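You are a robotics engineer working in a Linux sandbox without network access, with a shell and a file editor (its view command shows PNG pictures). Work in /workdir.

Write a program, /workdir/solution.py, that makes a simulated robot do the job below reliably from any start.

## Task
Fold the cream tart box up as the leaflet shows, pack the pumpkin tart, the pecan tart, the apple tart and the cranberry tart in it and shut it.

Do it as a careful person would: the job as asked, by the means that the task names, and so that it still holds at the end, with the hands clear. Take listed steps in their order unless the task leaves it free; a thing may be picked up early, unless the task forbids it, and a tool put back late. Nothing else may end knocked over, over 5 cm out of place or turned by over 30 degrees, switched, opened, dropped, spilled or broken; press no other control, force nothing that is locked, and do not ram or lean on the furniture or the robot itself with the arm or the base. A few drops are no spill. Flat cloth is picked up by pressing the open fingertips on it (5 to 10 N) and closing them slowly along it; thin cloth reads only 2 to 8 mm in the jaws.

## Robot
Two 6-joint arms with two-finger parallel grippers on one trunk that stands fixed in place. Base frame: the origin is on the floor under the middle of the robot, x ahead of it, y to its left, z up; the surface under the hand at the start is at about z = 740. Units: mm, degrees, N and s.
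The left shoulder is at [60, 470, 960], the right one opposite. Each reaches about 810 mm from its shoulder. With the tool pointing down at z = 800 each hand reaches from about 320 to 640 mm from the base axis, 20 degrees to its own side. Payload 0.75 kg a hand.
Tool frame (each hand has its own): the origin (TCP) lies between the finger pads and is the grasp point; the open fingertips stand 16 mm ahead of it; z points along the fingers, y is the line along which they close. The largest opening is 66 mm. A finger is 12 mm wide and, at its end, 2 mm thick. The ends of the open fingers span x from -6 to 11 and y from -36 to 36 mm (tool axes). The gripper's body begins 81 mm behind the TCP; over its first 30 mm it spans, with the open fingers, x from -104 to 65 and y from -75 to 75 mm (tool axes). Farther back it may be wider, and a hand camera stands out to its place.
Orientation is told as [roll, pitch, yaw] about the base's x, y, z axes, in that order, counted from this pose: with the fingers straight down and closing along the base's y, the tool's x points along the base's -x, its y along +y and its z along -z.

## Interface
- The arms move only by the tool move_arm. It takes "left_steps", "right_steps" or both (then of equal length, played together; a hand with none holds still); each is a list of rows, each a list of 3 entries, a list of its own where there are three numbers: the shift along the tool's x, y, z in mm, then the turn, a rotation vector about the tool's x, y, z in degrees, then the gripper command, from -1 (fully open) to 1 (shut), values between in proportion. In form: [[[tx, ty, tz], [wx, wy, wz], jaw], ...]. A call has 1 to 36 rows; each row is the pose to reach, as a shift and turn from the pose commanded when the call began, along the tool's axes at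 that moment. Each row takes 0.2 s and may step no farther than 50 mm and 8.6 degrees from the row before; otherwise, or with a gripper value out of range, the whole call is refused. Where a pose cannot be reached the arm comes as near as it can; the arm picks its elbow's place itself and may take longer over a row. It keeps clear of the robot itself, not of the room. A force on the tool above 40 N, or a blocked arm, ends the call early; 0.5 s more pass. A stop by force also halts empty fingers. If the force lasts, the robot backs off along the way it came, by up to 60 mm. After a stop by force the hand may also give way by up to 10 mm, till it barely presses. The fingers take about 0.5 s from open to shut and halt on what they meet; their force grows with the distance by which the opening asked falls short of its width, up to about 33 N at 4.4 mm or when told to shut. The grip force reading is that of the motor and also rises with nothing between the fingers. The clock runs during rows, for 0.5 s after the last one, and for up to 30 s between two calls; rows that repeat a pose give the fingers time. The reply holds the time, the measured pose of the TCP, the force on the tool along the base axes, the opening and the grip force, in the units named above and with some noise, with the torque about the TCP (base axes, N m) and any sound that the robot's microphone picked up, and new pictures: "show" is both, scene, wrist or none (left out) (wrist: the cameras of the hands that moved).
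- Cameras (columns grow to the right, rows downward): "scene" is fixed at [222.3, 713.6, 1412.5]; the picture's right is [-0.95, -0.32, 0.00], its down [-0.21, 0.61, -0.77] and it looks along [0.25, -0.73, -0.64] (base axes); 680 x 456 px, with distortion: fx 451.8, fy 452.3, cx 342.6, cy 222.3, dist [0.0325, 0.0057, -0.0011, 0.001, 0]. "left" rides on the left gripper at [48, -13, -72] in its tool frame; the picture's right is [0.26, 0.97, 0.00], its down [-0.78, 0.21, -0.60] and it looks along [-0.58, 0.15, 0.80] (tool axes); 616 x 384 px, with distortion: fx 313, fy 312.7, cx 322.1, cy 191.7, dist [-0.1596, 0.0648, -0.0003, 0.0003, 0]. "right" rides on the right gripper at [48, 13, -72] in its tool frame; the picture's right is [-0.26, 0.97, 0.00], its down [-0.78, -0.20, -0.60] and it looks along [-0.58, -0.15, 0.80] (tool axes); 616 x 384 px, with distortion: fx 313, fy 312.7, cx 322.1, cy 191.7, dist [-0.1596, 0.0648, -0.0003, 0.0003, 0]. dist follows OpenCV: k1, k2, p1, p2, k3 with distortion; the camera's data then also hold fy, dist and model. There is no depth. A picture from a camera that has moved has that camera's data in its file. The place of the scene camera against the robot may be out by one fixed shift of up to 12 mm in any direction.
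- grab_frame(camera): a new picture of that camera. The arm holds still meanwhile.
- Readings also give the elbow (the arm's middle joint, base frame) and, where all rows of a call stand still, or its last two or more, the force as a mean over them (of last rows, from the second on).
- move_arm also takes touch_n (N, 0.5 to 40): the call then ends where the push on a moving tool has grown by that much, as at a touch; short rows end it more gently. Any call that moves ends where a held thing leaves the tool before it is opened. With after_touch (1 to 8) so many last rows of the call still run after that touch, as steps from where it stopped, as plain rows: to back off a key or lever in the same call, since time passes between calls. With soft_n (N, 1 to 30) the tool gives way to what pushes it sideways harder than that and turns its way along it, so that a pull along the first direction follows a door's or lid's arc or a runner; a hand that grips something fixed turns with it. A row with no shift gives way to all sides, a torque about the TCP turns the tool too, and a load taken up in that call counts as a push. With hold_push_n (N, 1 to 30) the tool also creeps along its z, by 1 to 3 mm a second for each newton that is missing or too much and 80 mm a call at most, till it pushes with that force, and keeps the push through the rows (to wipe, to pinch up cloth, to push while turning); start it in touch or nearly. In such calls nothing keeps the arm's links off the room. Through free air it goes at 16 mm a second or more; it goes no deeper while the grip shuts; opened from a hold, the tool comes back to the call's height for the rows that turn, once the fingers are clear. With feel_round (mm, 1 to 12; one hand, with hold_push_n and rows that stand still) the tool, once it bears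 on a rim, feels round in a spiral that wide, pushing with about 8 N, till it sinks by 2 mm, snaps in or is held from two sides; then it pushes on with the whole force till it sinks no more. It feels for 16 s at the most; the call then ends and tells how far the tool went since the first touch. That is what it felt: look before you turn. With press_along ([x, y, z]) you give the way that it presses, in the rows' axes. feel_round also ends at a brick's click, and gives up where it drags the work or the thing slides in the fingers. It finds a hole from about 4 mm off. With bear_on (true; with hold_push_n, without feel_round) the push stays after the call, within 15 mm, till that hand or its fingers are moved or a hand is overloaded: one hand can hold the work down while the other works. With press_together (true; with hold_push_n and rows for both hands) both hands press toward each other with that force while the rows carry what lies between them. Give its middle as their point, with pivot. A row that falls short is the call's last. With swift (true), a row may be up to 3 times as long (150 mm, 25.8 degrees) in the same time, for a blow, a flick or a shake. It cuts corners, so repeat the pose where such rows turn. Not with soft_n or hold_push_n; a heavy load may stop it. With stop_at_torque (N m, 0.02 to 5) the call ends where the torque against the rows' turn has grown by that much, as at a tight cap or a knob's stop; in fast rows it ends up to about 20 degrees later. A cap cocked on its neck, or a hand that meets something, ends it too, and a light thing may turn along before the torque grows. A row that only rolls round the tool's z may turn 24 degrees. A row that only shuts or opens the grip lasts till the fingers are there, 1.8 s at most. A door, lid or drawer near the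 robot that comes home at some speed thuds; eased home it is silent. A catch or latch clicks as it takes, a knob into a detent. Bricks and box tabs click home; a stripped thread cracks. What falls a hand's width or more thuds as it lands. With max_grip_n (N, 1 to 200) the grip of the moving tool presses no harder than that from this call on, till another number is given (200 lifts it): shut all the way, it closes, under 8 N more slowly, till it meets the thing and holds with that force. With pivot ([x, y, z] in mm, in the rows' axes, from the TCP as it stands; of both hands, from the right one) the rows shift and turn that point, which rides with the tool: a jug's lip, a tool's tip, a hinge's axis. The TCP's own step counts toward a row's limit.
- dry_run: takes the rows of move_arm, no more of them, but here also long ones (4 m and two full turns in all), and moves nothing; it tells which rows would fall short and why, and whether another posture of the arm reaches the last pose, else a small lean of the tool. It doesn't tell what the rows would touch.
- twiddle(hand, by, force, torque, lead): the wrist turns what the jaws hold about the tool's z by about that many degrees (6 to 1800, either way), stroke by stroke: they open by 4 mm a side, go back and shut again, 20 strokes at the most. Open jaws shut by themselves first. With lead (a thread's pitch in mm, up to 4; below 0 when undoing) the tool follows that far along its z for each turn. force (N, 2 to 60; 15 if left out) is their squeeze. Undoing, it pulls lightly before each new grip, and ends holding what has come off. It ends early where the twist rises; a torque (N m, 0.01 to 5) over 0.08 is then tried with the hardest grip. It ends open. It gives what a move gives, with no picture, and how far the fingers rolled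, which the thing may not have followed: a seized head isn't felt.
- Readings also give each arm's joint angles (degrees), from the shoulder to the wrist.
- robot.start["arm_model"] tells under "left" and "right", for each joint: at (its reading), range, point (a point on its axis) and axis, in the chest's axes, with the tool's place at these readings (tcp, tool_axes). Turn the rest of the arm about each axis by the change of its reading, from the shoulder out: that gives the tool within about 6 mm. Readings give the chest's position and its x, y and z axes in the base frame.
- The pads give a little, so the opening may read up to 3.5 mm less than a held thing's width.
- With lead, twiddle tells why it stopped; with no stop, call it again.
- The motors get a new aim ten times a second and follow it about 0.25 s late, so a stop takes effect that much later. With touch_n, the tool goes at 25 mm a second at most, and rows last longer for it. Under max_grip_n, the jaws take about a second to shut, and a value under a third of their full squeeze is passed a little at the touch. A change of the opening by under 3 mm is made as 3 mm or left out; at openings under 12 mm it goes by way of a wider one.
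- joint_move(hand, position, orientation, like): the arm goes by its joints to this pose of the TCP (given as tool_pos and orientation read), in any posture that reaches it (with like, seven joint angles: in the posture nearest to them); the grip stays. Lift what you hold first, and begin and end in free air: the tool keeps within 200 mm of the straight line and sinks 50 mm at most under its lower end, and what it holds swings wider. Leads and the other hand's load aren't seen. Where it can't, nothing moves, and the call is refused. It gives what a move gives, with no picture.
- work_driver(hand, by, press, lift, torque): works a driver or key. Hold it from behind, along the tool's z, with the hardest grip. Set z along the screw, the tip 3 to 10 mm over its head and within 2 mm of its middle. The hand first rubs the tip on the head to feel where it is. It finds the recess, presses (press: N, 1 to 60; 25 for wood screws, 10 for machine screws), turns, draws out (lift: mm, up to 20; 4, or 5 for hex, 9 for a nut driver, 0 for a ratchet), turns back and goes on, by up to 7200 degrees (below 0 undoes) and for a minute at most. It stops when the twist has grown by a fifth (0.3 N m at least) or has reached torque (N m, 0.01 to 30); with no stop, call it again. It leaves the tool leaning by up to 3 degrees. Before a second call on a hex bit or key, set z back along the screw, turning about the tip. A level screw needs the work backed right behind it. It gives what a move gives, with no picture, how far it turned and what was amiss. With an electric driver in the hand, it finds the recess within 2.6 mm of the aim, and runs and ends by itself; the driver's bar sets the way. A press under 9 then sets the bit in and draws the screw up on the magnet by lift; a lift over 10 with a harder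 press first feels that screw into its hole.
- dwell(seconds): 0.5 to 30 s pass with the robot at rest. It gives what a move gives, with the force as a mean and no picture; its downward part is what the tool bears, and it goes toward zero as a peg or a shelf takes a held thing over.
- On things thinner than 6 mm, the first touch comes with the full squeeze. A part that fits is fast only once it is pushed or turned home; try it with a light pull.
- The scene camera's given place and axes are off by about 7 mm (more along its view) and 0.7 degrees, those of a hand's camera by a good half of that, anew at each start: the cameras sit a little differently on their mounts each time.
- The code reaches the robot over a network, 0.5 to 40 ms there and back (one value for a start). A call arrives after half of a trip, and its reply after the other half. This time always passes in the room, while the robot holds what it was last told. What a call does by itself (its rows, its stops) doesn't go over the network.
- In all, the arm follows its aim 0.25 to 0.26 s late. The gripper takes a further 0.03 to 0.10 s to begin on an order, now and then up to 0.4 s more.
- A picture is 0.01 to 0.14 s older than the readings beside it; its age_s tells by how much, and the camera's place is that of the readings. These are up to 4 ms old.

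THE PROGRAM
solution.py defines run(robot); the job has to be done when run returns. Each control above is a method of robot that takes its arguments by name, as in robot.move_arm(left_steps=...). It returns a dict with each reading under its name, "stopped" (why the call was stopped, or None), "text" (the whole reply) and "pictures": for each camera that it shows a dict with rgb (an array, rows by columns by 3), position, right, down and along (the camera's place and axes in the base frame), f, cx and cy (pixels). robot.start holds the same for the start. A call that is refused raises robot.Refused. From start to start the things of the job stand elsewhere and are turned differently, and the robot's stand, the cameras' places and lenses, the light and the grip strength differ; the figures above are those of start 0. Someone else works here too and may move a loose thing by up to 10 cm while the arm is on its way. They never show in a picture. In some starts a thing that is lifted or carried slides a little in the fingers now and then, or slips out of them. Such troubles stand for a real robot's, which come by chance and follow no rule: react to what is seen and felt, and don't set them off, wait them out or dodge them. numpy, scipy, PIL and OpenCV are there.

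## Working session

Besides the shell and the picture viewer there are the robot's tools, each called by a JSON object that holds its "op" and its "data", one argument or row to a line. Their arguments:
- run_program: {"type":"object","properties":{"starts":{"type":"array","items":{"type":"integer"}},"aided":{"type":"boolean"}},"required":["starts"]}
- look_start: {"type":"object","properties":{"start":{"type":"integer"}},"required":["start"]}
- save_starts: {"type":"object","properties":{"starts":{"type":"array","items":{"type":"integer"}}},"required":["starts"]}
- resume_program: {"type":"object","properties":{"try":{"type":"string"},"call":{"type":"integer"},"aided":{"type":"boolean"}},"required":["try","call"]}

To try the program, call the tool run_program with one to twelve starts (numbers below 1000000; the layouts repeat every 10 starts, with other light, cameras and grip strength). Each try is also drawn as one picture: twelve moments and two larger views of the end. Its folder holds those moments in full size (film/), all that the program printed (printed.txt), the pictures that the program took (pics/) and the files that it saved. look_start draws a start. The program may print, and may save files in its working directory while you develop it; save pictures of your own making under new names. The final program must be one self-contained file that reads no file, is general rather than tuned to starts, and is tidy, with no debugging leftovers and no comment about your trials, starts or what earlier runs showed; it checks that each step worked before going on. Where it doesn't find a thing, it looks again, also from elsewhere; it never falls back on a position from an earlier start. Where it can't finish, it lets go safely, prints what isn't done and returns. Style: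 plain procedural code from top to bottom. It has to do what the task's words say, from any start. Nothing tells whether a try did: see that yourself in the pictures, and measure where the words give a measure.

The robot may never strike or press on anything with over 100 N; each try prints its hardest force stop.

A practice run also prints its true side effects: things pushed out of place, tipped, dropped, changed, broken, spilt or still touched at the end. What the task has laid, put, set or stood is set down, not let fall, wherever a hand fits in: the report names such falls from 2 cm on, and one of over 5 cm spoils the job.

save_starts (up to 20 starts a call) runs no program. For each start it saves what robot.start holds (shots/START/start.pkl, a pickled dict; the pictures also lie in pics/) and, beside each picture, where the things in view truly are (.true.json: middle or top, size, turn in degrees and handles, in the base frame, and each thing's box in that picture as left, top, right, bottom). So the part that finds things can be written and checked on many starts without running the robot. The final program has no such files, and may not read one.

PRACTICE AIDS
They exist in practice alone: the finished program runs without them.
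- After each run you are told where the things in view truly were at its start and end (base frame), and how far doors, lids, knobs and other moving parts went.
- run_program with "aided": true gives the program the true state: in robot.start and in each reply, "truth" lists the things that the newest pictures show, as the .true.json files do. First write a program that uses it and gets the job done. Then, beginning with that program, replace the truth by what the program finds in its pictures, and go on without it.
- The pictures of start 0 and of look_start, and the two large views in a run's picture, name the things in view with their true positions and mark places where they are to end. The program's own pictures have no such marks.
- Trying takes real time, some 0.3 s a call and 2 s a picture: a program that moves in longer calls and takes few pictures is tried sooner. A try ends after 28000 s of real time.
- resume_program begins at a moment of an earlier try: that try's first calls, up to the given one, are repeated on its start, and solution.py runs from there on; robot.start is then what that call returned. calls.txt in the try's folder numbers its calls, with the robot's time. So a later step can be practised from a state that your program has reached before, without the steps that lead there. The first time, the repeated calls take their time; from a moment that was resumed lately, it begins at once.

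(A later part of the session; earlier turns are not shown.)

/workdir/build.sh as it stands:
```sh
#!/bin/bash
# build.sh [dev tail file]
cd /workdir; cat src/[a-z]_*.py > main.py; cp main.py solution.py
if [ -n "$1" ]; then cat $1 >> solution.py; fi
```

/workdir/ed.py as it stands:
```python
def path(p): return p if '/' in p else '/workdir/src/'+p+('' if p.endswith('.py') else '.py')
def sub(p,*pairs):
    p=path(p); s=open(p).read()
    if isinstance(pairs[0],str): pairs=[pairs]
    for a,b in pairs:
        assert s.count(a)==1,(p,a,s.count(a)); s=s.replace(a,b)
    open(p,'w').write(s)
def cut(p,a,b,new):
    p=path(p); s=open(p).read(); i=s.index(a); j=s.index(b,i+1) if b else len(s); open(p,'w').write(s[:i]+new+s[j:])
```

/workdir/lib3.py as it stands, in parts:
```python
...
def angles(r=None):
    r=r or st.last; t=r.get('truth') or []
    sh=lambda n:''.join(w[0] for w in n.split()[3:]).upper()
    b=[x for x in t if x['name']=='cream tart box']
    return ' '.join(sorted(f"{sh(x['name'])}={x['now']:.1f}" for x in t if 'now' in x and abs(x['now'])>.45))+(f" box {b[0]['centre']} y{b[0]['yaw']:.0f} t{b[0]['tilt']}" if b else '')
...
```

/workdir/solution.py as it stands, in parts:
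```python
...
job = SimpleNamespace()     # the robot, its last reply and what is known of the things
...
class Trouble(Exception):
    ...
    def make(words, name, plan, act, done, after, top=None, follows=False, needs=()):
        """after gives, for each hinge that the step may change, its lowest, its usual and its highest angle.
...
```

```bash
cd /workdir; cat src/f_steps.py
```

```text
# ---------------------------------------------------------------- the folds

LEANS = (0, -12, 12, -24, 24, -36, 36)
FLIPS = (1, -1)


def family(name):
    return tuple(other for other in PANELS if name in lineage(other))


def free_edge(name):
    """How far a panel reaches out from its hinge."""
    panel = PANELS[name]
    return ((panel.outline - panel.hinge) @ panel.outward).max()


def plan_pick(angles, name, _):
    """A panel that lies flat is nipped by its cut edge, with the other finger inside its hinge, and levered up."""
    box = shape(angles, {hinge: 0 for hinge in lineage(name)})
    hinge, choices = hinge_frame(box, name), []
    flat = [other for other, (R, _) in box.places.items() if R[2, 2] > 0.9]
    twists = (50, 44, 38) if name == 'inner wall' else (34,)
    for offset, twist, along, flip in itertools.product((0, -30, 30) if name in SIDES else (0,), twists, LEANS[:5], FLIPS):
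        def at(out, width, force=NO_FORCE, offset=offset, along=along, flip=flip):
            R = astride(hinge, out, along, flip)
            inner = hinge[0] + offset * hinge[2] + (free_edge(name) - 30 - width / 2) * hinge[1] + CARD * Z
            return spot(standing(R, width, -flip, inner), R, width, box, flat, force)
        way = [raised(at(3, OPEN)), at(3, OPEN), at(-twist / 2, 58), at(-twist, 56), raised(at(-24, OPEN))]
        choices.append(option(abs(offset) / 20 + abs(along) / 3 + (twists[0] - twist) / 3, way, at=at, twist=twist, hinge=hinge))
    return task(choices)


def pick(chosen):
    hand, tilt, (_, outward, axis, _) = chosen.hand, 3.2, chosen.hinge
    squeeze, inward = ((9, 4), (12, 4), (15, 7))[len(job.tried) % 3]
    get_ready(chosen)

    def lean(out, width, jaws=None, **options):
        p, R, *_ = chosen.at(out, width)
        go(hand, [(p, R, width if jaws is None else jaws, -28 * Z - inward * outward * (jaws == 0))], **options)

    p, R, *_ = chosen.at(tilt, OPEN)
    go(hand, [(p + 15 * Z, R, OPEN, NO_FORCE)], step=30)
    go(hand, [(p + 3 * Z, R, OPEN, NO_FORCE)], step=8)
    lean(tilt, OPEN, rest=1)
    while tilt > 0:
        torque = job.reply[hand + '_wrist_torque'] @ frame(job.pose)[0] @ axis
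        if torque < -0.25:
            break
        tilt -= 0.3 + 0.8 * max(torque, 0)
        lean(tilt, OPEN)
    for twist in (13, chosen.twist):
        move(hand, [(None, None, 0)], max_grip_n=squeeze)
        width = opening(hand)
        lean(-twist, width, 0, degrees=3.5, rest=2)
        if twist == 13:
            lean(-8, width, 0, degrees=3)
            lean(-3, OPEN, degrees=3)
            lean(tilt, OPEN, degrees=3)
    if opening(hand) > width - 14:
        wait(2)
        lean(8 - twist, width, 0, degrees=4)
    move(hand, [(None, None, min(OPEN, width + 8), NO_FORCE)], max_grip_n=200, newtons=13)
    p, R, *_ = chosen.at(-24, OPEN)
    go(hand, [(p + 10 * Z, R, OPEN, NO_FORCE)])
    lift_off(hand)


def fold_over(chosen, first, seconds, back, step=8):
    """Come down to the start, push the panel over, hold it there to set the crease, and let it spring back."""
    hand, way = chosen.hand, chosen.way
    get_ready(chosen)
    go(hand, [raised(way[1], 16)], step=30)
    go(hand, way[1:first], step=6, rest=1)
    go(hand, way[first:-1], step=step, rest=2)
    wait(seconds)
    go(hand, slack(way[-3:-3 - back:-1]), step=14, newtons=8)


def plan_side(angles, name, top):
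    """The outer finger slides under the side and pushes it up and well over."""
    box, s, start = shape(angles), PANELS[name].outward[0], angles[name]
    hinge, choices = hinge_frame(box, name), []
    stages = [(0, 60), (0, 45), (22, 42), (35, 40), (50, 39), (65, 38)] if start < 40 else [(start - 20, 38), (start - 5, 38)]
    stages += [(angle, 38) for angle in (80, 95, 110, 122, 134, 143, 151) if start < angle < top - 2] + [(top, 38)]
    outs = (30, 22) if top > 120 else (8, 14)
    for y, out, along, flip in itertools.product((-40, 40), outs, LEANS, FLIPS):
        R, way = astride(hinge, out, along, flip), []
        for angle, reach in stages:
            now, flat = shape(angles, {name: max(angle, start) if start < 40 else angle}), (s * (81.5 + reach), y)
            p = touching(now, name, flat, R, OPEN, flip) if angle else standing(R, OPEN, flip, np.array([*flat, 0.5]))
            push = np.interp(angle, [0, 50, 135, 143, 151, 160], [0, 5, 6.5, 10, 16, 20]) * (angle > start)
            way.append(spot(p, R, OPEN, now, family(name) + ('front wall', 'back wall'), push * now.places[name][0][:, 2]))
        choices.append(option(abs(along) / 6 + abs(outs[0] - out) / 2, [raised(way[0])] + way + [raised(way[len(way) // 2])]))
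    return task(choices, [(s * x, t * y) for x, y in ((10, 45), (-15, 50), (-35, 55)) for t in (1, -1)])


def fold_side(chosen):
    fold_over(chosen, 3, 8, 7)
    lift_off(chosen.hand)


def stand_side(chosen):
    fold_over(chosen, 3, 1, 2)
    lift_off(chosen.hand)


def plan_ear(angles, name, top):
    """The outer finger sweeps the ear round, in front of the floor and on toward the side."""
    panel, box, start = PANELS[name], shape(angles), angles[name]
    s, t, hinge, choices = np.sign(panel.hinge[0]), panel.outward[1], hinge_frame(box, panel.parent), []
    for lean, tilt, yaw, flip in itertools.product((28, 20, 12, 4, 36), (8, 0, -8, -16), (0, 20), FLIPS):
        R, way = turn(-t * X, lean) @ turn(Z, yaw * s * t) @ astride(hinge, tilt, 0, flip), []
        for angle in (start, *np.linspace(start + 5, top, 9)):
            now = shape(angles, {name: angle, panel.parent: max(angles[panel.parent], 82 * (0 < angle < 110))})
            push, width = np.clip(angle / 35, 0, 2.5) * (angle > start) * now.places[name][0][:, 2], np.interp(angle, [0, 60], [54, 34])
            p = touching(now, name, (s * 103, t * 124), R, width, flip) + 16 * flip * R[:, 1] * (angle == start)
            way.append(spot(p, R, width, now, (name, 'front wall', 'back wall'), push))
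        choices.append(option(abs(lean - 28) / 4 + (8 - tilt) / 2 + yaw / 20, [raised(way[0])] + way + [raised(way[5])]))
    return task(choices, [(s * x, t * y) for x, y in ((20, -20), (0, -35), (-25, -40), (-30, 0))])


def fold_ear(chosen):
    fold_over(chosen, 2, 3, 4, step=10)
    lift_off(chosen.hand)


TABS = 2
FRONT_HOLDS = ((0, 15), (0, 35), (-25, 30), (25, 30))


def plan_raise(angles, *_):
    """A finger slides under the inner wall and raises the whole front."""
    hinge, (Q, t), choices = hinge_frame(shape(angles), 'front wall'), shape(angles).places['inner wall'], []
    edge, start = t + Q @ [0, -187.2, -CARD], np.array([angles[name] for name in FRONT])
    # hinge angles, the fingertip's distance from the inner wall's hinge (at first from where its edge touches), push inward and down, opening
    stages = [(None, 25, 0, 0, 30), (None, 0, 0, 0, 30), ((7, 10, 14), 35, 1, -1, 30), ((22, 14, 16), 33, 2, -1, 30),
              ((42, 16, 16), 30, 3, -1, 36), ((62, 16, 16), 24, 3, 0, 44), ((78, 16, 16), 18, 3, 0, 52), ((88, 16, 16), 14, 4, 0, 56)]
    if start.sum() > 50:        # the inner wall stands already
        stages = [(tuple(start * [0.4, 0.8, 1]), 13, 0, 0, 60), (tuple(start), 13, 0, 0, 60)] + stages[4:]
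    for out, along, flip in itertools.product((30, 22), LEANS[:5], FLIPS):
        R, way = astride(hinge, out, along, flip), []
        for bends, reach, inward, down, width in stages:
            now, flat = shape(angles, zip(FRONT, bends or ())), (0, -138.7 - reach)
            under = np.array([0, min(edge[1] + edge[2] / 2, -174) - reach, 0.5])
            p = touching(now, 'inner wall', flat, R, width, flip) if bends else standing(R, width, flip, under)
            way.append(spot(p, R, width, now, FRONT + FRONT_EARS, inward * Y - down * Z))
        choices.append(option(abs(along) / 6 + (30 - out) / 2, [raised(way[0], HOVER + 40 * (start.sum() > 50))] + way + [raised(way[-4], 130)]))
    return task(choices, FRONT_HOLDS)


def raise_front(chosen):
    fold_over(chosen, 3, 3, 3, step=7)
    lift_off(chosen.hand, 130)


def plan_crease(angles, *_):
    """The fingers come down astride the inner wall and lay the front wall flat, the inner fingertip close to its upper hinge.

    Shut, they draw themselves into that hinge and stand the narrow wall top up. Then the inner fingertip takes a stand
    farther in, and the outer one, which is now just higher than that strip, closes toward it and draws the strip over.
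    At last they take the front wall up again.
    """
    box, choices = shape(angles), []
    hinge, corner, (Q, t) = hinge_frame(box, 'front wall'), hinge_frame(box, 'wall top')[0], box.places['inner wall']
    edge, slope = t + Q @ [0, -187.2, 0], np.clip(90 - sum(angles[name] for name in FRONT), -14, 30)
    # lean outward, opening, how far the inner fingertip is inside the hinge, push inward and down, bends of front wall and wall top
    stages = [(35, 12, 8, 0, 0, 0, 55), (35, 10, 8, 0, 12, 0, 55), (35, 3, 8, 0, 12, 0, 55), (10, 3, 8, 0, 12, 0, 80), (-19, 3, 8, 0, 12, 0, 105),
              (-19, 43, 43, 2, 0, 0, 95), (-19, 43, 43, 3, 21, 0, 95), (-19, 20, 43, 10, 21, 0, 145), (-19, 43, 43, 0, 6, 0, 95),
              (-8, 16, 14, 0, 8, 0, 95), (-8, 3, 8, 0, 8, 0, 95), (-16, 3, 6, 2, -3, 25, 80), (-19, 3, 5, 4, -3, 51, 60), (-19, 54, 26, 0, 0, 36, 75)]
    for along, flip in itertools.product(LEANS[:5], FLIPS):
        R = astride(hinge, slope, along, flip)
        aside = 36 * R[0, 2] * X        # so that the inner finger passes between the ears
        over = corner + aside + (edge - corner) @ R[:, 1] / 2 * R[:, 1] - R @ fingertip(0, 0)
        way = [spot(over - back * R[:, 2], R, OPEN, box, FRONT + FRONT_EARS) for back in (70, 10)]
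        for out, width, inside, inward, down, *bends in stages:
            R, now = astride(hinge, out, along, flip), shape(angles, zip(FRONT, (*bends, 0)))
            wall, base = now.places['front wall']
            p = standing(R, width, -flip, aside + base + wall @ [0, inside - 132.5, CARD])
            p[2] = max(p[2], standing(R, width, flip, 0 * Z)[2])
            way.append(spot(p, R, width * (width > 3), now, FRONT + FRONT_EARS, inward * Y - down * Z))
        way.append(spot(p - 45 * R[:, 2], *way[-1][1:3], *way[-1][4:]))
        choices.append(option(abs(along) / 4, [raised(way[0], 110)] + way + [raised(way[-1], 120)]))
    return task(choices, ((0, 35), (0, 55), (-30, 40), (30, 40)))


def crease_front(chosen):
    hand, way = chosen.hand, chosen.way

    def drift():
        return (measured(hand)[0] - arm[hand].p) @ frame(job.pose)[0][:, 1]

    get_ready(chosen)
    go(hand, way[1:3], step=15)
    go(hand, way[3:5], step=5, rest=2)
    go(hand, way[5:6], rest=3, max_grip_n=200)
    if opening(hand) < 0.8:
        raise Trouble('the fingers missed the card')
    go(hand, way[6:8], degrees=4, rest=5)
    felt = drift()
    way = [(p + felt * Y, *rest) for p, *rest in way]
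    go(hand, slack(way[7:8]), newtons=6)
    for more in (0, 4, 7):      # harder if the inner fingertip does not keep its stand
        stand, stroke = ((p, R, width, force - more * Z) for p, R, width, force, *_ in way[9:11])
        go(hand, way[8:9], step=4, rest=2)
        go(hand, [stand], rest=1)
        go(hand, [stroke], step=1.5, rest=3)
        if drift() > -12:
            break
    wait(5)
    go(hand, way[11:14], step=4, newtons=6, rest=2)
    go(hand, way[14:16], step=5, degrees=3, rest=1)
    wait(2)
    go(hand, way[16:-1], step=8)
    lift_off(hand, 120)


def plan_roll(angles, *_):
    """The outer finger stands the front wall up and backs it; the inner one rolls the inner wall over the ears and down.

    That finger first presses the narrow wall top down. Then it slides toward the free edge, so that its drag keeps that strip over.
    """
    hinge, choices = hinge_frame(shape(angles), 'front wall'), []
    middle, outward = hinge[:2]
    walls = [*np.linspace(min(angles['front wall'], 50), 89, 4), 89]
    # the bend above the wall, lean, the fingertip's distance from the inner wall's hinge, push inward and down
    stages = [(112, 26, 22, 2, 7), (120, 21, 29, 1, 5), (133, 15, 32, -1, 5), (147, 8, 34, -1, 5), (163, 2, 36, -1, 4)]
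    for along, flip in itertools.product(LEANS, FLIPS):
        way = []
        for wall, out, width, inward in zip(walls, (14, 22, 33, 44, 44), [OPEN] * 4 + [48], (0, 2.5, 4, 4.5, 4.5)):
            R, now = astride(hinge, out, along, flip), shape(angles, {'front wall': wall})
            way.append(spot(touching(now, 'front wall', (0, -122), R, width, flip), R, width, now, FRONT + FRONT_EARS, -inward * outward))
        way.insert(0, spot(way[0][0] + 12 * outward, *way[0][1:3], *way[0][4:]))
        for height, down in ((45, 0), (36, 15)):
            p = touching(now, 'front wall', (0, -81.5 - height), R, 23, flip)
            way.append(spot(p, R, 23, now, FRONT + FRONT_EARS, -4.5 * outward - down * Z))
        for bent, out, reach, inward, down in stages:
            top, flat = min(bent - 22, 95), (0, -138.7 - reach)
            R, now = astride(hinge, out, along, flip), shape(angles, zip(FRONT, (88, top, bent - top)))
            Q, t = now.places['inner wall']
            width = np.clip(((middle - t - Q @ [*flat, -CARD]) @ outward + 3.5) / abs(R[:, 1] @ outward), 12, OPEN)
            way.append(spot(touching(now, 'inner wall', flat, R, width, -flip), R, width, now, FRONT + FRONT_EARS, -inward * outward - down * Z))
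        p = way[-1][0]
        rocked = [spot(p + (R - Q) @ fingertip(width, flip), Q, width, now, FRONT + FRONT_EARS) for Q in turn(hinge[2], [-15, 8]) @ R]
        choices.append(option(abs(along) / 6, [raised(way[0], 130)] + way + rocked + [raised(way[-1])]))
    return task(choices, FRONT_HOLDS)


def lock_front(hand):
    """With the doubled wall in the jaws, rock it about the outer fingertip until the tabs click into the floor."""
    grip(hand, 0, rest=2, max_grip_n=200)
    _, outward, axis, _ = (frame(job.pose)[0] @ v for v in hinge_frame(shape(job.angles), 'front wall'))
    p, R = measured(hand)
    side = np.sign(R[:, 1] @ outward)
    pivot = p + R @ fingertip(opening(hand), side)
    arm[hand].p, arm[hand].R, arm[hand].force = p, R, NO_FORCE
    # each change of the squeeze has the fingers close up anew
    for newtons, out in ((33, 5), (30, 10), (33, 14), (30, 7), (33, 0), (30, -8), (20, 0), (19, 7), (20, 0)):
        Q = turn(axis, -out) @ R
        move(hand, [(pivot - Q @ fingertip(opening(hand), side), Q)], degrees=2, rest=1, max_grip_n=newtons)
        if job.clicks >= TABS:
            break
    move(hand, [(pivot - R @ fingertip(opening(hand), side), R)], degrees=2, max_grip_n=200)
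    grip(hand, 35, rest=2)


def roll_front(chosen):
    hand, way = chosen.hand, chosen.way
    get_ready(chosen)
    go(hand, way[1:2], step=15)
    go(hand, way[2:6], step=6, degrees=3)
    for _ in range(3):
        go(hand, way[6:8], step=6, degrees=3, rest=1)
        if opening(hand) > 30:
            raise Trouble('the inner wall is caught by its edge')
        go(hand, way[8:9], step=3, newtons=4, rest=3)
        more = 0.0
        for p, R, width, force, *_ in way[9:-3]:
            go(hand, [(p, R, width, force - more * Z)], step=6, degrees=3)
            more = np.clip(more + 0.8 * (measured(hand)[0] - arm[hand].p)[2], 0, 9)
        lock_front(hand)
        if job.clicks >= TABS:
            break
    lift_off(hand, back=40)


def on_front_wall(box, along, flip, by=0, press=0):
    """A waypoint at which a shut finger's flank bears on the top of the front wall."""
    R, finger = astride(hinge_frame(box, 'front wall'), 45, along, flip), finger_points(0, flip)
    flank = min(finger[finger[:, 2] == 4] @ R.T, key=lambda point: point[2])
    return spot([0, -73.8, 54.5] - flank + by, R, 0, box, FRONT, -press * Z)


def lid_holds(angles):
    """While the lid is worked on, the box is held by its floor, unless there are tarts on it."""
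    if not job.packed:
        return (0, 10), (0, -20), (-25, -20), (25, -20)
    downs = [(along, on_front_wall(shape(angles), along, flip)) for along, flip in itertools.product(LEANS, FLIPS)]
    return [option(abs(along) / 6, [raised(down), down]) for along, down in downs]


def plan_lift(angles, *_):
    """A finger slides under the flap and swings the lid up until the back wall stands."""
    hinge, start, choices = hinge_frame(shape(angles), 'back wall'), [angles[name] for name in LID], []
    stages = [(None, 56, 1), (None, 33, 1), ((4, 0, 0), 26, 1), ((12, 1, 0), 22, 1), ((25, 4, 0), 20, 1), ((40, 7, 0), 20, 1),
              ((55, 12, 0), 22, 1), ((70, 18, 0), 24, 0.9), ((82, 26, 0), 24, 0.8), ((90, 34, 0), 24, 0.8)]
    for out, along, flip in itertools.product((45, 38), LEANS, FLIPS):
        way = []
        for bends, reach, scale in stages:
            R, now, flat = astride(hinge, out * scale, along, flip), shape(angles, zip(LID, np.maximum(bends or 0, start))), (0, 286 + reach)
            p = touching(now, 'lid flap', flat, R, 40, flip) if bends else standing(R, 40, flip, np.array([*flat, np.clip(start[2] / 5 - 1, 0.5, 4)]))
            way.append(spot(p, R, 40, now, LID + WINGS))
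        p, R, *rest = way[5]
        choices.append(option(abs(along) / 6 + (45 - out) / 2, [raised(way[0])] + way + [(p - 45 * R[:, 2], R, *rest)]))
    return task(choices, lid_holds(angles))


def lift_lid(chosen):
    fold_over(chosen, 3, 3, 4, step=14)
    go(chosen.hand, chosen.way[-1:])


def clamp_way(angles, name, stages, flat, pointing, flip, gape, touches):
    """The way of a hand that takes a panel by its faces and carries it through the stages."""
    way = []
    for back, width, changes in [(55, gape, stages[0]), (0, gape, stages[0])] + [(0, 0, s) for s in stages[1:]] + [(50, 25, stages[4])]:
        now = shape(angles, changes)
        Q, t = now.places[name]
        R = Q @ tool_axes(pointing, flip * Z)
        way.append(spot(t + Q @ [*flat, 0] - R @ [2.5, 0, 16 + back], R, width, now, touches))
    return way


def plan_wing(angles, name, top):
    s, choices = PANELS[name].outward[0], []
    # the wing is let go well past upright, so that it springs back by itself and stays a little inward
    stages = [{name: angle} for angle in np.interp(range(9), (0, 4, 8), (angles[name], 108, top))]
    for stage in stages[4:]:
        stage['lid flap'] = -60     # the hand brushes the flap aside
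    for (k, slant), flip in itertools.product(enumerate((34, 40, 28, 20)), FLIPS):
        way = clamp_way(angles, name, stages, (s * 110.7, 254), turn(Z, -s * slant) @ -Y, flip, 30, (name, 'lid', 'lid flap'))
        choices.append(option(3 * k, way))
    return task(choices, lid_holds(angles))


def plan_flap(angles, name, top):
    start, choices = np.array([angles[hinge] for hinge in LID]), []
    lid = 10 - max(0, angles['lid'] - 16)       # a lid that has taken a crease too early is bent back meanwhile
    for slant, flip, wall in itertools.product((0, 15, -15, 30, -30, 45, -45), FLIPS, (40, 25, 10)):
        stages = [dict(zip(LID, bends)) for bends in np.linspace(start, (wall, lid, top), 9)]
        way = clamp_way(angles, name, stages, (0, 306), turn(Z, slant) @ -Y, flip, 50, (name,))
        choices.append(option(abs(slant) / 5 + (40 - wall) / 5, way))
    return task(choices, lid_holds(angles))


def clamp_fold(chosen):
    hand, way = chosen.hand, chosen.way
    get_ready(chosen)
    go(hand, way[:2], step=14)
    grip(hand, 0, rest=1)
    if opening(hand) < 0.8:
        grip(hand, way[0][2])
        go(hand, way[:1], step=14)
        raise Trouble('the fingers missed the card')
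    go(hand, way[2:-1], step=12, rest=1)
    wait(5)
    go(hand, way[-3:4:-1], step=14, rest=2)
    grip(hand, 25)
    go(hand, way[-1:])
```

```bash
cd /workdir; rm main_old.py; cp -r src v/src_098; for s in 1001 1002 1005 1008 1016 1018; do echo == $s; cat runs/097_start$s/printed.txt; grep -v -e 'move_arm$' -e 'dwell$' -e 'grab_frame$' -e 'joint_move$' runs/097_start$s/calls.txt | head; done; cat src/h_shut.py
```

```text
== 1001
Trying to roll the inner wall in and lock it: the right arm did not get through: stopped in row 2 (right hand): the force on the tool passed its limit at 41 N (the readings are from after the stop); the commanded pose is now the measured one.
The box is folded, packed and shut.
== 1002
Trying to stand the left side upright: the right arm did not get through: out of reach.
Backing off: the right arm did not get through: out of reach.
Trying to stand the left side upright: the right arm did not get through: out of reach.
Backing off: the right arm did not get through: out of reach.
Trying to pack the apple tart: the apple tart is not where it was.
The box is folded, packed and shut.
== 1005
The box is folded, packed and shut.
== 1008
Trying to lift the inner wall: the left arm did not get through: stopped in row 12 (left hand): the force on the tool passed its limit at 40 N (the readings are from after the stop); the commanded pose is now the measured one.
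Trying to pack the pumpkin tart: the pumpkin tart is not where it was.
The box is folded, packed and shut.
== 1016
The box is folded, packed and shut.
== 1018
Trying to lift the right side: the left arm did not get through: stopped in row 13 (left hand): the force on the tool passed its limit at 40 N (the readings are from after the stop); the commanded pose is now the measured one.
The box is folded, packed and shut.


# ---------------------------------------------------------------- shutting the lid

def on_outside(box, name, y, off=0.0):
    R, t = box.places[name]
    return t + R @ [0, y, -CARD - off]


def over_corner(box, hinge, low, high, along, flip, touches, force=NO_FORCE):
    """A waypoint with one fingertip on each of two points."""
    R = astride(hinge, np.degrees(np.arctan2((high - low)[2], (low - high) @ hinge[1])), along, flip)
    return spot((low + high) / 2 - R @ fingertip(0, 0), R, min(np.linalg.norm(high - low), OPEN), box, touches, force)


def shut_from_behind(angles, along, flip):
    """The shut fingers swing the lid up and let it back; now there is room to open them and push lower down.

    The wings pass the ears only with the back wall upright, so one finger stays on it while the other tips the lid over.
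    """
    hinge, start, way = hinge_frame(shape(angles), 'back wall'), np.array([angles['back wall'], angles['lid']]), []
    R = astride(hinge, 66, along, flip)
    # hinge angles, the upper fingertip's distance from the lid's hinge, opening, push
    stages = ((start - [4, 2], 185, 0, 0), (start - [4, 2], 130, 0, 0), (start + [12, 5], 130, 0, 0), ((60, 28), 130, 0, 0),
              ((82, 30), 130, 0, 1), ((62, 24), 130, 0, 0), ((45, 14), 125, 0, 0), ((45, 14), 80, 63, 0), ((45, 14), 48, 63, 0),
              ((62, 18), 48, 63, 1), ((76, 21), 48, 63, 2), ((86, 26), 48, 63, 4))
    for bends, reach, width, push in stages:
        now = shape(angles, zip(LID, bends))
        p = touching(now, 'lid', (0, 134 + min(reach, 130)), R, width, -flip)
        way.append(spot(p + max(0, reach - 130) * now.places['lid'][0][:, 1], R, width, now, LID, -push * Y))
    for lid, forward, down in ((33, 7, 2), (45, 8, 3), (53, 6, 3), (59, 2, 4), (68, 1, 4)):
        now = shape(angles, zip(LID, (90, lid)))
        wall, top = on_outside(now, 'back wall', 117), on_outside(now, 'lid', 182)
        way.append(over_corner(now, hinge, wall, top, along, flip, LID, -forward * Y - down * Z))
    p, R, width, *_ = way[-1]
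    return way + [spot(p - 45 * R[:, 2], R, width, now, LID)]


def shut_from_the_front(angles, along, flip, lean):
    """A finger's flank presses the front wall to the table; then the fingers take the lid's corner, tuck the flap in and press the lid down."""
    def box(lid, flap):
        return shape(angles, zip(LID, (88, lid, flap)))

    hinge, flap, touches = hinge_frame(shape(angles), 'front wall'), min(angles['lid flap'], 88), FRONT + LID
    way = [on_front_wall(box(59, flap), along, flip, by, press)
           for by, press in (([0, -40, 55], 0), (12 * Z, 0), (0, 27), ([0, -6, 12], 0), ([0, -55, 25], 0), ([0, -55, 80], 0))]
    # the lid's and the flap's angles, the outer finger's place on the flap, and the fingers' gaps to flap and lid
    for lid, bend, reach, off, above in ((60, flap, 32, 10, 12), (70, flap, 32, 10, 0), (70, flap, 32, 0, 0), (71, 90, 32, 0, 0),
                                         (72, 103, 32, 0, 0), (77, 100, 28, 0, 0), (81, 95, 20, 0, 0)):
        now = box(lid, bend)
        front, top = on_outside(now, 'lid flap', 286 + reach, off), on_outside(now, 'lid', 262, above)
        way.append(over_corner(now, hinge, front, top, along, flip, touches))
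    R = astride(hinge, lean, along, flip)
    for lid in (81, 87, 94):
        way.append(spot(touching(box(lid, 90), 'lid', (0, 262), R, 52, -flip), R, 52, box(lid, 90), touches))
    return way + [raised(way[-1], 120)]


def plan_shut(angles, *_):
    front = [option(abs(along) / 6 + (lean - 15) / 5, shut_from_the_front(angles, along, flip, lean))
             for along, flip, lean in itertools.product(LEANS, FLIPS, (15, 28))]
    rear = [option(abs(along) / 6, shut_from_behind(angles, along, flip)) for along, flip in itertools.product(LEANS, FLIPS)]
    plan = task(front, rear, together=((slice(0, 3), slice(0, -1, 2)), (slice(2, None), slice(-3, None))))
    plan.boxes = [shape(angles), plan.boxes[-1]]
    return plan


def held_up(hand, height):
    """Whether the hand has stayed well off its aim, or this much above it."""
    off = measured(hand)[0] - arm[hand].p
    return np.linalg.norm(off[:2]) > 22 or off[2] > height


def shut(chosen):
    front, rear, near, far = chosen.way, chosen.help, chosen.hand, OTHER[chosen.hand]
    hover(far, rear, chosen.help_posture)
    job.holder = far
    hover(near, front, chosen.posture)
    glance(near)
    for hand in HANDS:
        grip(hand, 0)
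    go(near, front[:2], step=20)
    go(near, slack(front[2:3]) + front[2:3], step=5, newtons=7)
    go(far, rear[:2], step=20)
    go(far, rear[2:5], step=14)
    wait(2)
    go(far, rear[5:9], step=14)
    for k in range(9, len(rear) - 2):
        go(far, [rear[k]], step=6, degrees=3, newtons=2)
        if held_up(far, 10 if k < len(rear) - 4 else 4.5):
            go(far, slack(rear[k - 1:5:-1] + rear[1::-1]), step=10)
            raise Trouble('the lid jams')
    go(near, slack(front[2:4]), step=6, newtons=7)
    go(near, front[4:6], step=15)
    go(far, rear[-2:-1], step=6, degrees=3)
    for point in front[6:-1]:
        go(near, [point], step=5, degrees=3)
    move(near, [(None, None, None, -10 * Z)], rest=2)
    wait(3)
    go(far, rear[-1:], step=12)
    move(near, [(None, None, None, NO_FORCE)])
    shift(near, 20 * Z, step=4)
    lift_off(near, 120)


def plan_press(angles, *_):
    hinge, now, choices = hinge_frame(shape(angles), 'front wall'), shape(angles, zip(LID, (89, 93))), []
    for out, along, flip in itertools.product((0, 15, -15, 30), LEANS, FLIPS):
        R = astride(hinge, out, along, flip)
        down = spot(standing(R, 0, 0, on_outside(now, 'lid', 262)), R, 0, now, PANELS)
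        choices.append(option(abs(out) / 6 + abs(along) / 6, [raised(down, 130), down]))
    return task(choices)


def press(chosen):
    """Press the front of the lid down with the shut fingers and hold it there."""
    hand, (p, R, *_) = chosen.hand, chosen.way[-1]
    get_ready(chosen)
    go(hand, [(p + 45 * Z, R, 0, NO_FORCE)], step=20)
    go(hand, [(p, R, 0, NO_FORCE), (p, R, 0, -8 * Z)], step=5, rest=1)
    wait(15)
    go(hand, [(p + 20 * Z, R, 0, NO_FORCE)], step=3)
    lift_off(hand, 130)
```

```bash
cd /workdir; cat t47.py t45.py; python t47.py 096; python t45.py 096
```

```text
import dev,numpy as np,sys,glob
f=lambda v:' '.join('%.0f'%x for x in v)
for pre in sys.argv[1:]:
  for run in sorted(glob.glob(f'runs/{pre}*')):
    L=dev.load(run); prev={}
    for d in L:
        r=d['r']; kw=d.get('kw') or {}; h=kw.get('hand') or ('left' if 'left_steps' in kw else 'right' if 'right_steps' in kw else None)
        if not h or 'left_force' not in r: continue
        if r.get('stopped'):
            print(run[5:],d['n'],d['tag'],h,len(kw.get(h+'_steps',[])),'F before',f(prev.get(h,[0])),'after',f(r[h+'_force']),'w %.0f'%r[h+'_opening'],{k:v for k,v in kw.items() if 'steps' not in k and k not in('show','hand','position','orientation','like')},r['stopped'][:70])
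        prev[h]=r[h+'_force']
import sys,glob,re
# repeated acts per step
for pre in sys.argv[1:]:
  for r in sorted(glob.glob(f'runs/{pre}*')):
    k=None; n={}
    for l in open(r+'/out.txt'):
        m=re.match(r'(\d+) \w',l)
        if m: k=int(m.group(1))
        if l.startswith('   hand'): n[k]=n.get(k,0)+1
    print(r[9:],{k:v for k,v in n.items() if v>1})
096_start100 497 s12 right 13 F before -1 -2 2 after -2 -3 2 w 11 {} stopped in row 13 (right hand): the held thing left the tool; the comm
096_start100 498 s12 left 1 F before -1 1 18 after -0 1 6 w 0 {} stopped in row 1 (right hand): the held thing left the tool; the comma
096_start101 202 s2 left 3 F before 3 2 20 after -0 -2 3 w 44 {'max_grip_n': 200} stopped in row 2 (left hand): the held thing left the tool; the comman
096_start101 512 s12 right 11 F before -1 -3 13 after -0 -0 7 w 19 {} stopped in row 11 (right hand): the held thing left the tool; the comm
096_start102 112 s0 left 3 F before -2 -3 19 after -2 1 2 w 42 {'max_grip_n': 200} stopped in row 2 (left hand): the held thing left the tool; the comman
096_start102 506 s12 right 13 F before -2 -3 1 after 0 1 1 w 11 {} stopped in row 13 (right hand): the held thing left the tool; the comm
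096_start102 551 s13 right 2 F before -3 -6 10 after 1 4 2 w 34 {} stopped in row 2 (right hand): the held thing left the tool; the comma
096_start103 454 s12 right 15 F before -2 -3 2 after -1 -2 3 w 8 {} stopped in row 15 (right hand): the held thing left the tool; the comm
096_start103 521 s13 right 2 F before -1 1 14 after 3 4 1 w 20 {} stopped in row 2 (right hand): the held thing left the tool; the comma
096_start104 530 s13 right 2 F before -5 -3 4 after -1 -1 2 w 20 {} stopped in row 2 (right hand): the held thing left the tool; the comma
096_start105 596 s13 right 2 F before -5 -8 5 after 2 3 1 w 34 {} stopped in row 2 (right hand): the held thing left the tool; the comma
096_start106 582 s13 right 2 F before -4 -3 6 after -2 -3 -0 w 20 {} stopped in row 2 (right hand): the held thing left the tool; the comma
096_start107 584 s13 right 2 F before -4 -4 9 after 0 1 3 w 35 {} stopped in row 2 (right hand): the held thing left the tool; the comma
096_start108 638 s13 right 3 F before -4 -3 4 after 2 4 2 w 29 {} stopped in row 3 (right hand): the held thing left the tool; the comma
096_start108 641 s13 right 2 F before -3 -3 3 after 1 2 6 w 21 {} stopped in row 2 (right hand): the held thing left the tool; the comma
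096_start108 642 s13 left 1 F before 1 -3 18 after -1 1 2 w 0 {} stopped in row 1 (right hand): the held thing left the tool; the comma
start100 {10: 2}
start101 {}
start102 {10: 2, 23: 2}
start103 {}
start104 {}
start105 {}
start106 {13: 3, 15: 2}
start107 {10: 2}
start108 {}
start109 {10: 2}
```

```bash
cd /workdir; python - <<'E'
from ed import sub
sub('g_pack',"""            pairs += [(min(room, put.clear) + score - 20 * (slot != job.slots[kind]).any() - abs((put.heading - take.heading + 180) % 360 - 180) / 25, hand, take, put, posture)
                      for put, room in zip(puts, rooms) if room > 0 for score, by, take, posture in options if by == hand and take.lean == put.lean]
""","""            for (put, room), (score, by, take, posture) in itertools.product(zip(puts, rooms), options):
                if room > 0 and by == hand and take.lean == put.lean:
                    cost = 20 * (slot != job.slots[kind]).any() + abs(turn_between(take, put)) / 25
                    pairs.append((min(room, put.clear) + score - cost, hand, take, put, posture))
""")
sub('g_pack',"""    turned, count = (put.heading - take.heading + 180) % 360 - 180, int(""","""    turned, count = turn_between(take, put), int(""")
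sub('g_pack',"""def carry_way(""","""def turn_between(take, put):
    return (put.heading - take.heading + 180) % 360 - 180


def carry_way(""")
sub('j_steps',"""        steps.append(make(f'stand the {side} upright', side, plan_side, stand_side, lambda side=side: job.angles[side] > 85, {side: (70, 90, 100)}, 100))
""","""        steps.append(make(f'stand the {side} upright', side, plan_side, stand_side, lambda side=side: job.angles[side] > 85,
                          {side: (70, 90, 100)}, 100))
""")
E
./build.sh; awk 'length>145{print FILENAME":"FNR": "length}' src/*.py; python -m pyflakes solution.py 2>&1 | head; grep -n "open(\|import dev\|truth\|pickle" solution.py; python t70.py runs/096_start100 | head -4
```

```text
src/f_steps.py:170: 146
src/f_steps.py:172: 150
src/f_steps.py:313: 150
src/j_steps.py:41: 146
python3.13: No module named pyflakes
base 96.669696
The box is folded, packed and shut.
8a8165e6c2b0ba3e772fa59d58f14ba6 off 0.1507833086386654 calls 956 cpu 228 end rss 240.214016 [379.7 -51.4  -5.9]
  334 ball_gap<task<plan_side
```

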